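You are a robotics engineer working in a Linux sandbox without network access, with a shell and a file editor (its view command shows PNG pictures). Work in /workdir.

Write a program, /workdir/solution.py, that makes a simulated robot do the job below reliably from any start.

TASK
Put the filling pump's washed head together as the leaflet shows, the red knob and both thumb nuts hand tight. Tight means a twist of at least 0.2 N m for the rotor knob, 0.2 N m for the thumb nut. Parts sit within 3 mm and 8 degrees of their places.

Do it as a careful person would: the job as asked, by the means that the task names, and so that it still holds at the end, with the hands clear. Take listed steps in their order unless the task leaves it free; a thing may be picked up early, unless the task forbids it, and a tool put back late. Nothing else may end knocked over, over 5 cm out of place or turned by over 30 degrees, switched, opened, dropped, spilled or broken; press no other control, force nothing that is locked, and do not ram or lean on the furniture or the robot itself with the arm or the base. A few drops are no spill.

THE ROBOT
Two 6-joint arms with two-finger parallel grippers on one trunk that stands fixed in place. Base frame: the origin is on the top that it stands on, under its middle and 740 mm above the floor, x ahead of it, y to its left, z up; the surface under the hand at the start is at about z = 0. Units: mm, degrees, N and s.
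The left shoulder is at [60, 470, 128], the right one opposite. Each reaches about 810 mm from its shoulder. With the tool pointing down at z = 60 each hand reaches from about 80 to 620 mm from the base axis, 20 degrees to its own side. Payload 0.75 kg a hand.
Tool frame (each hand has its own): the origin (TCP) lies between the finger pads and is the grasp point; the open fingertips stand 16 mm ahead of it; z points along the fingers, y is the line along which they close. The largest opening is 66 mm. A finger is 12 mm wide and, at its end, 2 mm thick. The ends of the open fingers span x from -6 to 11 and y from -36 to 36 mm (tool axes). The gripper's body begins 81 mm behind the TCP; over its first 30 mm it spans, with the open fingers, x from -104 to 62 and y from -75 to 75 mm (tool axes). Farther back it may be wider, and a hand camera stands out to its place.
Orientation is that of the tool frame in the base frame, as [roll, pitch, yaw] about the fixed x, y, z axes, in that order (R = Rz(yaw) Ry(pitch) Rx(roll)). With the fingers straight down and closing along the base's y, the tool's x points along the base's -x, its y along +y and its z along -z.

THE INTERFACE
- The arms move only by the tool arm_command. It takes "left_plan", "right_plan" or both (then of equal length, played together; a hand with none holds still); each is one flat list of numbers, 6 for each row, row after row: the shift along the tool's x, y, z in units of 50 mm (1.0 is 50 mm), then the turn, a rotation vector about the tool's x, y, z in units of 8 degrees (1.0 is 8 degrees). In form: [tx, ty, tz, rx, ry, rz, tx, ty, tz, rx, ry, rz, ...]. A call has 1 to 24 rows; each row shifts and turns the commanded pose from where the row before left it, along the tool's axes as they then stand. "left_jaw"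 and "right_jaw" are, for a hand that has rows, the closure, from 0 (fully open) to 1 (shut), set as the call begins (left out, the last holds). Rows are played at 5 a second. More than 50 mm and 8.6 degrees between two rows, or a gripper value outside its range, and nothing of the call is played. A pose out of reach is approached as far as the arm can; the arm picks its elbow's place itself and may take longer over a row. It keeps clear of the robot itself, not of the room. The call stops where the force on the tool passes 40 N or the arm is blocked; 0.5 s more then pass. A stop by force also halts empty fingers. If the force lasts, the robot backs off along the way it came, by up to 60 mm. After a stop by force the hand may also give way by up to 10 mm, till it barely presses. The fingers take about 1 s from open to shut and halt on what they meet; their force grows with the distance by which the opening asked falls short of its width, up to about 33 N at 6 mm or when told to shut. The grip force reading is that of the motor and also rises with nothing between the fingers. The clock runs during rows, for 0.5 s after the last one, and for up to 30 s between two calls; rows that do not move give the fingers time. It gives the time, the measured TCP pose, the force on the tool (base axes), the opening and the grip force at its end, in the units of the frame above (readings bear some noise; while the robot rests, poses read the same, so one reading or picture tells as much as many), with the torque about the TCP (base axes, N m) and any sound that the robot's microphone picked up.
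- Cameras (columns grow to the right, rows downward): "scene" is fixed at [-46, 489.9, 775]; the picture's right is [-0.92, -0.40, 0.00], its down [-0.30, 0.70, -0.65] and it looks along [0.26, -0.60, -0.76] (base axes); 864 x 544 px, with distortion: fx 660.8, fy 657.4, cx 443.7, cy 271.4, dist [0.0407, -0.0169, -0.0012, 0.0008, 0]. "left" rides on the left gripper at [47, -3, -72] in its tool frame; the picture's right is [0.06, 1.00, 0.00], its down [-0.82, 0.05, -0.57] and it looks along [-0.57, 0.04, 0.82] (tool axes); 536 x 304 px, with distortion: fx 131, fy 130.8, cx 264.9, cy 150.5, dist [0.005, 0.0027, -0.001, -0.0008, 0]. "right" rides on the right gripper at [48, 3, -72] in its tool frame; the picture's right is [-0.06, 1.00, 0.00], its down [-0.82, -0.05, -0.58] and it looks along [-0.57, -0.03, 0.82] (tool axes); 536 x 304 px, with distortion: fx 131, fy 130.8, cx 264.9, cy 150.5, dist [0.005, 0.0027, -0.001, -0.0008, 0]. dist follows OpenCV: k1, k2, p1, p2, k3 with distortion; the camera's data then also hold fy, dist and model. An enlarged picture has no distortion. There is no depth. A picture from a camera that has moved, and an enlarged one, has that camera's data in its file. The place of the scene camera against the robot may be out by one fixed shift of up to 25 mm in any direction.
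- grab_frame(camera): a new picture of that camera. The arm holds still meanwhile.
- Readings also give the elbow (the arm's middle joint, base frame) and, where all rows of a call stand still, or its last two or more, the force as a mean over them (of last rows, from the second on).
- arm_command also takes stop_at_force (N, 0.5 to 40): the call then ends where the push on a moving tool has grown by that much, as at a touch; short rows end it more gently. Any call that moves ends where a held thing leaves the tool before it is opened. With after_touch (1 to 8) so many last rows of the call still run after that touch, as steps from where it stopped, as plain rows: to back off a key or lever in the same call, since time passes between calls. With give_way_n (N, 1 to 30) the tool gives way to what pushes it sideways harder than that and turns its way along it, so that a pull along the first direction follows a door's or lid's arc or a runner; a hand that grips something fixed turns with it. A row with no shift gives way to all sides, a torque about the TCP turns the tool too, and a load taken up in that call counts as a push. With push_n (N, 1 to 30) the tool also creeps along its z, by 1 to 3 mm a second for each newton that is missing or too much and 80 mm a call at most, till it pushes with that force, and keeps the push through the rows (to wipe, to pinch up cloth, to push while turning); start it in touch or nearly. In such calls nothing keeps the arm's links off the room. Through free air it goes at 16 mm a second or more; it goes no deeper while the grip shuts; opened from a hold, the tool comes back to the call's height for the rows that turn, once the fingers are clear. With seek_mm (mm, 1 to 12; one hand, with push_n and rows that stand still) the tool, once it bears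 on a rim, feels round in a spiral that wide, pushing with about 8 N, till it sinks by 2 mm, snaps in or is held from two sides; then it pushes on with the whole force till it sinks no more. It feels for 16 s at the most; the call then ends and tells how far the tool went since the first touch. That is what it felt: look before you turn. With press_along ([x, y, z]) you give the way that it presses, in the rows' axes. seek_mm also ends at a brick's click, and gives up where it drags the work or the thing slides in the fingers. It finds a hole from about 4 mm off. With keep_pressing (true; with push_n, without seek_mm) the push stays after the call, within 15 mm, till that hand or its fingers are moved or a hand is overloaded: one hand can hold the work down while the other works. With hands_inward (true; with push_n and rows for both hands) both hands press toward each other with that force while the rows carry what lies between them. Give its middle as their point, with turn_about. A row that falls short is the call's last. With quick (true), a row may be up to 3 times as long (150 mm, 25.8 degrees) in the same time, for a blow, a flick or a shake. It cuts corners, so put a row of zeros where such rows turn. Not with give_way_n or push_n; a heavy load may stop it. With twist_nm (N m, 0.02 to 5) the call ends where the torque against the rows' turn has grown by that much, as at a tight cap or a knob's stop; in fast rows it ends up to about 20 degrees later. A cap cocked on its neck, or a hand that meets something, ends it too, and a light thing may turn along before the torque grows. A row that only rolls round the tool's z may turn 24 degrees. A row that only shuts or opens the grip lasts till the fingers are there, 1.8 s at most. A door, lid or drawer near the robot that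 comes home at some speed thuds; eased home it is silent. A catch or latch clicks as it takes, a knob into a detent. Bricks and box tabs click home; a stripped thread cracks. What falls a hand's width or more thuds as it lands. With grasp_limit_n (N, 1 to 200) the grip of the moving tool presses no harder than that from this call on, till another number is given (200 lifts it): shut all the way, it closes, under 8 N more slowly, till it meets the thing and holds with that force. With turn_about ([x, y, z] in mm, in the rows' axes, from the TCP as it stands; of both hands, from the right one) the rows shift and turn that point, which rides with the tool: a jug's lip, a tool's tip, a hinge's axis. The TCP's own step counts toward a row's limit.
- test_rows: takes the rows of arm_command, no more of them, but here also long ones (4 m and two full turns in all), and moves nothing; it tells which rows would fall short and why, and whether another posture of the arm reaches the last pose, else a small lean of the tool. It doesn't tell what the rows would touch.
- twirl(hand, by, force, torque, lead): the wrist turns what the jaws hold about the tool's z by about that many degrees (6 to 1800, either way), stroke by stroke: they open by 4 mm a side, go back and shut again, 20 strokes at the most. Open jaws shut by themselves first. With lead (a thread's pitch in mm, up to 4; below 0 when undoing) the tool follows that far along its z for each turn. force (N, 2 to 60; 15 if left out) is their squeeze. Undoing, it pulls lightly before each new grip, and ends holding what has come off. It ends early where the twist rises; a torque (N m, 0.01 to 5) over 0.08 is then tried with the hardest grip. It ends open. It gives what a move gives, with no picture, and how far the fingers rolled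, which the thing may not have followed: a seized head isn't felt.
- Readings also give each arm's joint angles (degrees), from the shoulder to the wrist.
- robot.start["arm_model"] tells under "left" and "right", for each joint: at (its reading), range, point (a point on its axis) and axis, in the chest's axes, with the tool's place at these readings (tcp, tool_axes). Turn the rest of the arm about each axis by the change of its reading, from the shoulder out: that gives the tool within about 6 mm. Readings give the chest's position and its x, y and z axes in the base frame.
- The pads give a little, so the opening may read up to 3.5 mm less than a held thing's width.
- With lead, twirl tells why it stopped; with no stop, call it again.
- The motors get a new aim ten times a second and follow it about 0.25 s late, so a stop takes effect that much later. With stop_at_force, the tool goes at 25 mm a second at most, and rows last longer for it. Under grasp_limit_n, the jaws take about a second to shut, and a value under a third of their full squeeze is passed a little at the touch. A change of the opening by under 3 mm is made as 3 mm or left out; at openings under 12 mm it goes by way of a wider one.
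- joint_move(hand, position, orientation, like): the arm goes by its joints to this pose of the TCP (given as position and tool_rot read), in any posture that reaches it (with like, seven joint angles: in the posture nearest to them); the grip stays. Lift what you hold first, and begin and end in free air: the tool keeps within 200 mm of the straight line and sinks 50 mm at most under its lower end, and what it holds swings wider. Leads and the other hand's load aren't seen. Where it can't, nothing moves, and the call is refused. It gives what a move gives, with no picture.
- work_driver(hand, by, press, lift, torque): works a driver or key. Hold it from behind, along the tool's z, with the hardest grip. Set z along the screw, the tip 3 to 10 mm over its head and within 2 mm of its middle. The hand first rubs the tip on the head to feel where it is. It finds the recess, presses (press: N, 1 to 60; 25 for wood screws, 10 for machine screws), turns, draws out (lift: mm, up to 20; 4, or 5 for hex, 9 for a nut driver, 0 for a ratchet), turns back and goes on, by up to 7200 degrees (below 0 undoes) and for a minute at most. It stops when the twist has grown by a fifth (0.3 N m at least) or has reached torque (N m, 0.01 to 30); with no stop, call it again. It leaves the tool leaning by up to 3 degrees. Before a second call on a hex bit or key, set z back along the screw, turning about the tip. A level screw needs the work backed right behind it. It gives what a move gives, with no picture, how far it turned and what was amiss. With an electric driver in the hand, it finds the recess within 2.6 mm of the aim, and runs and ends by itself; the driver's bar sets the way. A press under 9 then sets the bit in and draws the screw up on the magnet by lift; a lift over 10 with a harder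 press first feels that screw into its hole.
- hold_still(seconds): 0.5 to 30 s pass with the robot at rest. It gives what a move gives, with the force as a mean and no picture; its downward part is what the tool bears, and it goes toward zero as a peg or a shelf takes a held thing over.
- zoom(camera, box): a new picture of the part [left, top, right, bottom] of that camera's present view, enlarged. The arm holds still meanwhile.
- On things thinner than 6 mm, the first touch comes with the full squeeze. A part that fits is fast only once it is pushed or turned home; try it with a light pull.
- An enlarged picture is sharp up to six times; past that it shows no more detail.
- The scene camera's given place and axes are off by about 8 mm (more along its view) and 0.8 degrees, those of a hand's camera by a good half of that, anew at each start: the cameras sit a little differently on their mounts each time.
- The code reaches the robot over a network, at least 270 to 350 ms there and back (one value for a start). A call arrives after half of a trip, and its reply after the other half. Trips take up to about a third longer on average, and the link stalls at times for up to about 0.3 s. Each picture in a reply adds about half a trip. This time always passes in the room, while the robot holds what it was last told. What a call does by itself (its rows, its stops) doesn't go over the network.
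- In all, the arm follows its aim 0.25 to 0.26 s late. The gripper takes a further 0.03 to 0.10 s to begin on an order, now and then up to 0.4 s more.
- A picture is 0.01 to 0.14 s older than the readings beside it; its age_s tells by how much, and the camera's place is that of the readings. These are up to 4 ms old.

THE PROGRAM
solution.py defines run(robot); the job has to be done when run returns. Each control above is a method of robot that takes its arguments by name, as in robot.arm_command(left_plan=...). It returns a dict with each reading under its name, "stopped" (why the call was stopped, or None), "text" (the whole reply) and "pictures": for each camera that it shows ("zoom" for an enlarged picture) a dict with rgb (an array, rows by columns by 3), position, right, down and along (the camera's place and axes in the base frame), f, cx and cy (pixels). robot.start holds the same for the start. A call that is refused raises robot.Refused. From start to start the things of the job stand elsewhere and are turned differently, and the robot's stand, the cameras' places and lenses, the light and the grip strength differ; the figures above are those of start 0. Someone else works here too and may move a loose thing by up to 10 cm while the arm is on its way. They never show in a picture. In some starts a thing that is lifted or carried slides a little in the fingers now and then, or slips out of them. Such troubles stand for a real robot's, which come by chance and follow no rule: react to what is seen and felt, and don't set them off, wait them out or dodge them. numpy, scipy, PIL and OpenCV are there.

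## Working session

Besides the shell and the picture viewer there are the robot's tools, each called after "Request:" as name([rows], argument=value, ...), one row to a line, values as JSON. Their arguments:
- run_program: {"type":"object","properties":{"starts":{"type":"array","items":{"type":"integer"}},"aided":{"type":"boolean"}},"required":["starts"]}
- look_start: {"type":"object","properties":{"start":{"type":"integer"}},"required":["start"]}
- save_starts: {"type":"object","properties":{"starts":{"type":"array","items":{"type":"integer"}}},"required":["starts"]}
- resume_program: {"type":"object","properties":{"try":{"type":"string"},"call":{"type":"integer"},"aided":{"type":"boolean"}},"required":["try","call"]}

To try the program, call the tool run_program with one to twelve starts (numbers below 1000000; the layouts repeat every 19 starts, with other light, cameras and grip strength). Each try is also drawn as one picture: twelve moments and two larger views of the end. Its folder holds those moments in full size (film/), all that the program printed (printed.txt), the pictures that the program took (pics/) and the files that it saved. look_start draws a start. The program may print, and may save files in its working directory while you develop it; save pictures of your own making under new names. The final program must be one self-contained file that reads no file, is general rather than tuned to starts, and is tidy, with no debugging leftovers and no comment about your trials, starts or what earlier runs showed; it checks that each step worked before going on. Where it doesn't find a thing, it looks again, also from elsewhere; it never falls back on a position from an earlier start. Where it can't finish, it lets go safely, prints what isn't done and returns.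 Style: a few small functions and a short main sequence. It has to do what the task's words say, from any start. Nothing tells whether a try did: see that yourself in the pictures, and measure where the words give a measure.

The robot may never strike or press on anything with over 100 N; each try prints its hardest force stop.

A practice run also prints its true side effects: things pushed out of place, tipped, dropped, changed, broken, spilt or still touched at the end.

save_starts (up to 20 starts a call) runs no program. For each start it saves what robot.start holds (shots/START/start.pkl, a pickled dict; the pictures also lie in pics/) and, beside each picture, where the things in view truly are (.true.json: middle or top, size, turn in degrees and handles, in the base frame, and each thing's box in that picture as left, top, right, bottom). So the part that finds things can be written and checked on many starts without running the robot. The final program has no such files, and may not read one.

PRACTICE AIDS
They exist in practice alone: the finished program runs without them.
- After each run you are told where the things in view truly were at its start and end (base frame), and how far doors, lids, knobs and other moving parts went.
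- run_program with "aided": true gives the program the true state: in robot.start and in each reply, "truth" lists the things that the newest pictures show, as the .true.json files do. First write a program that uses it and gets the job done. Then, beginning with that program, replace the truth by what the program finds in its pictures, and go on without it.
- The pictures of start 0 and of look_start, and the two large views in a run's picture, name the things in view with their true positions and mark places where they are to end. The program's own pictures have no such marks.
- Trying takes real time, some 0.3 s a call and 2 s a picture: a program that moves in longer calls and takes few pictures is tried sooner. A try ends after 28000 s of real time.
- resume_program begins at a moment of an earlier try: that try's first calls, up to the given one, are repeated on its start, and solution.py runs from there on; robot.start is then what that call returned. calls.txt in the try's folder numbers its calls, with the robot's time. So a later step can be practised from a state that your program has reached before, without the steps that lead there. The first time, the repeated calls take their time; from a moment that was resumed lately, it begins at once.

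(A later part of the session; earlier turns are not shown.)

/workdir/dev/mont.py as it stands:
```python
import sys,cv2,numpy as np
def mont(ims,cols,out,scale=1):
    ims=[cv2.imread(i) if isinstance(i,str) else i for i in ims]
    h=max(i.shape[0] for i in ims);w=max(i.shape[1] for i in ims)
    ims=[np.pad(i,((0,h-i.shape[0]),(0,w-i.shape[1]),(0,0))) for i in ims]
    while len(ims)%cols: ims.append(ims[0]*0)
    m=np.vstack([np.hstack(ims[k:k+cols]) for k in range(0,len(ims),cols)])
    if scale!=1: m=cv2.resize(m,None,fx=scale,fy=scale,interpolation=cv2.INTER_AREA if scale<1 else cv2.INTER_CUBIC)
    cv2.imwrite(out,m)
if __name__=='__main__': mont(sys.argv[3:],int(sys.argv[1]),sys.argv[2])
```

```bash
cd /workdir; cmp solution.py runs/042_start148/solution.py && echo same; for s in 120 148; do echo == $s; grep -n -i "left the tool\|held thing\|stopped" runs/042_start$s/calls.txt | cut -c1-260 | head -20; wc -l runs/042_start$s/calls.txt; done; head -c 900 runs/042_start148/calls.txt; cat dev/strip.py
```

```text
same
== 120
869 runs/042_start120/calls.txt
== 148
991 runs/042_start148/calls.txt
1 1.0 s joint_move
2 1.4 s zoom
3 2.0 s test_rows
4 3.8 s arm_command
5 5.0 s joint_move
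6 5.3 s zoom
7 5.9 s test_rows
8 7.9 s arm_command
9 8.3 s zoom
10 10.1 s test_rows
11 13.3 s arm_command
12 13.6 s zoom
13 14.4 s test_rows
14 17.7 s arm_command
15 18.8 s arm_command
16 19.1 s zoom
17 19.8 s test_rows
18 23.1 s arm_command
19 23.4 s zoom
20 24.1 s test_rows
21 27.4 s arm_command
22 28.5 s arm_command
23 28.8 s zoom
24 29.5 s test_rows
25 32.9 s arm_command
26 33.2 s test_rows
27 36.8 s arm_command
28 37.9 s arm_command
29 38.2 s zoom
30 39.3 s test_rows
31 42.6 s arm_command
32 43.7 s arm_command
33 44.0 s zoom
34 44.9 s test_rows
35 48.3 s arm_command
36 48.6 s zoom
37 49.4 s test_rows
38 52.9 s arm_command
39 54.1 s arm_command
40 54.5 s zoom
41 55.2 s test_rows
42 60.5 s arm_command
43 61.0 s test_rows
44 63.3 s arm_command
45 63.6 s zoom
46 65.4 s test_rows
47 67.7 s arm_commanimport sys,glob,cv2,re,numpy as np
from mont import mont
d,t0,t1,out=sys.argv[1],float(sys.argv[2]),float(sys.argv[3]),sys.argv[4]
z=[(int(l.split()[0]),float(l.split()[1])) for l in open(d+'/calls.txt') if l.split()[-1]=='zoom']
f=sorted(glob.glob(d+'/pics/*_zoom.png'),key=lambda p:int(re.search(r'(\d+)_zoom',p)[1]))
print(len(z),len(f))
ims=[]
for (c,t),p in zip(z,f):
    if t0<=t<=t1:
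        im=cv2.resize(cv2.imread(p),(400,227),interpolation=cv2.INTER_AREA); cv2.putText(im,f'{c} {t:.0f}s',(3,16),0,.55,(0,0,255),2); ims.append(im)
mont(ims,4,out)
```

View /workdir/runs/042_start148/film.png

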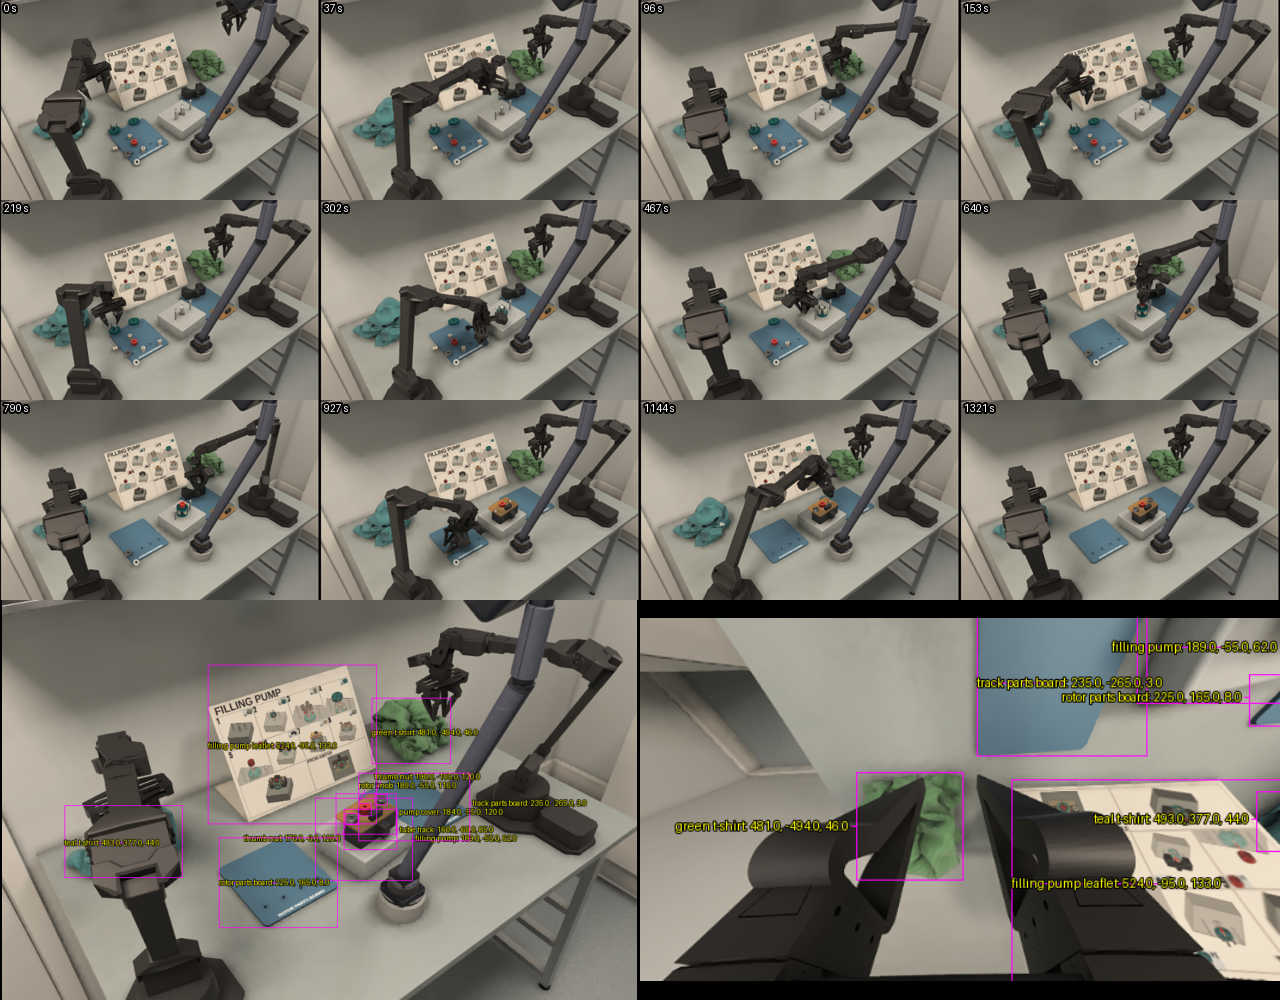

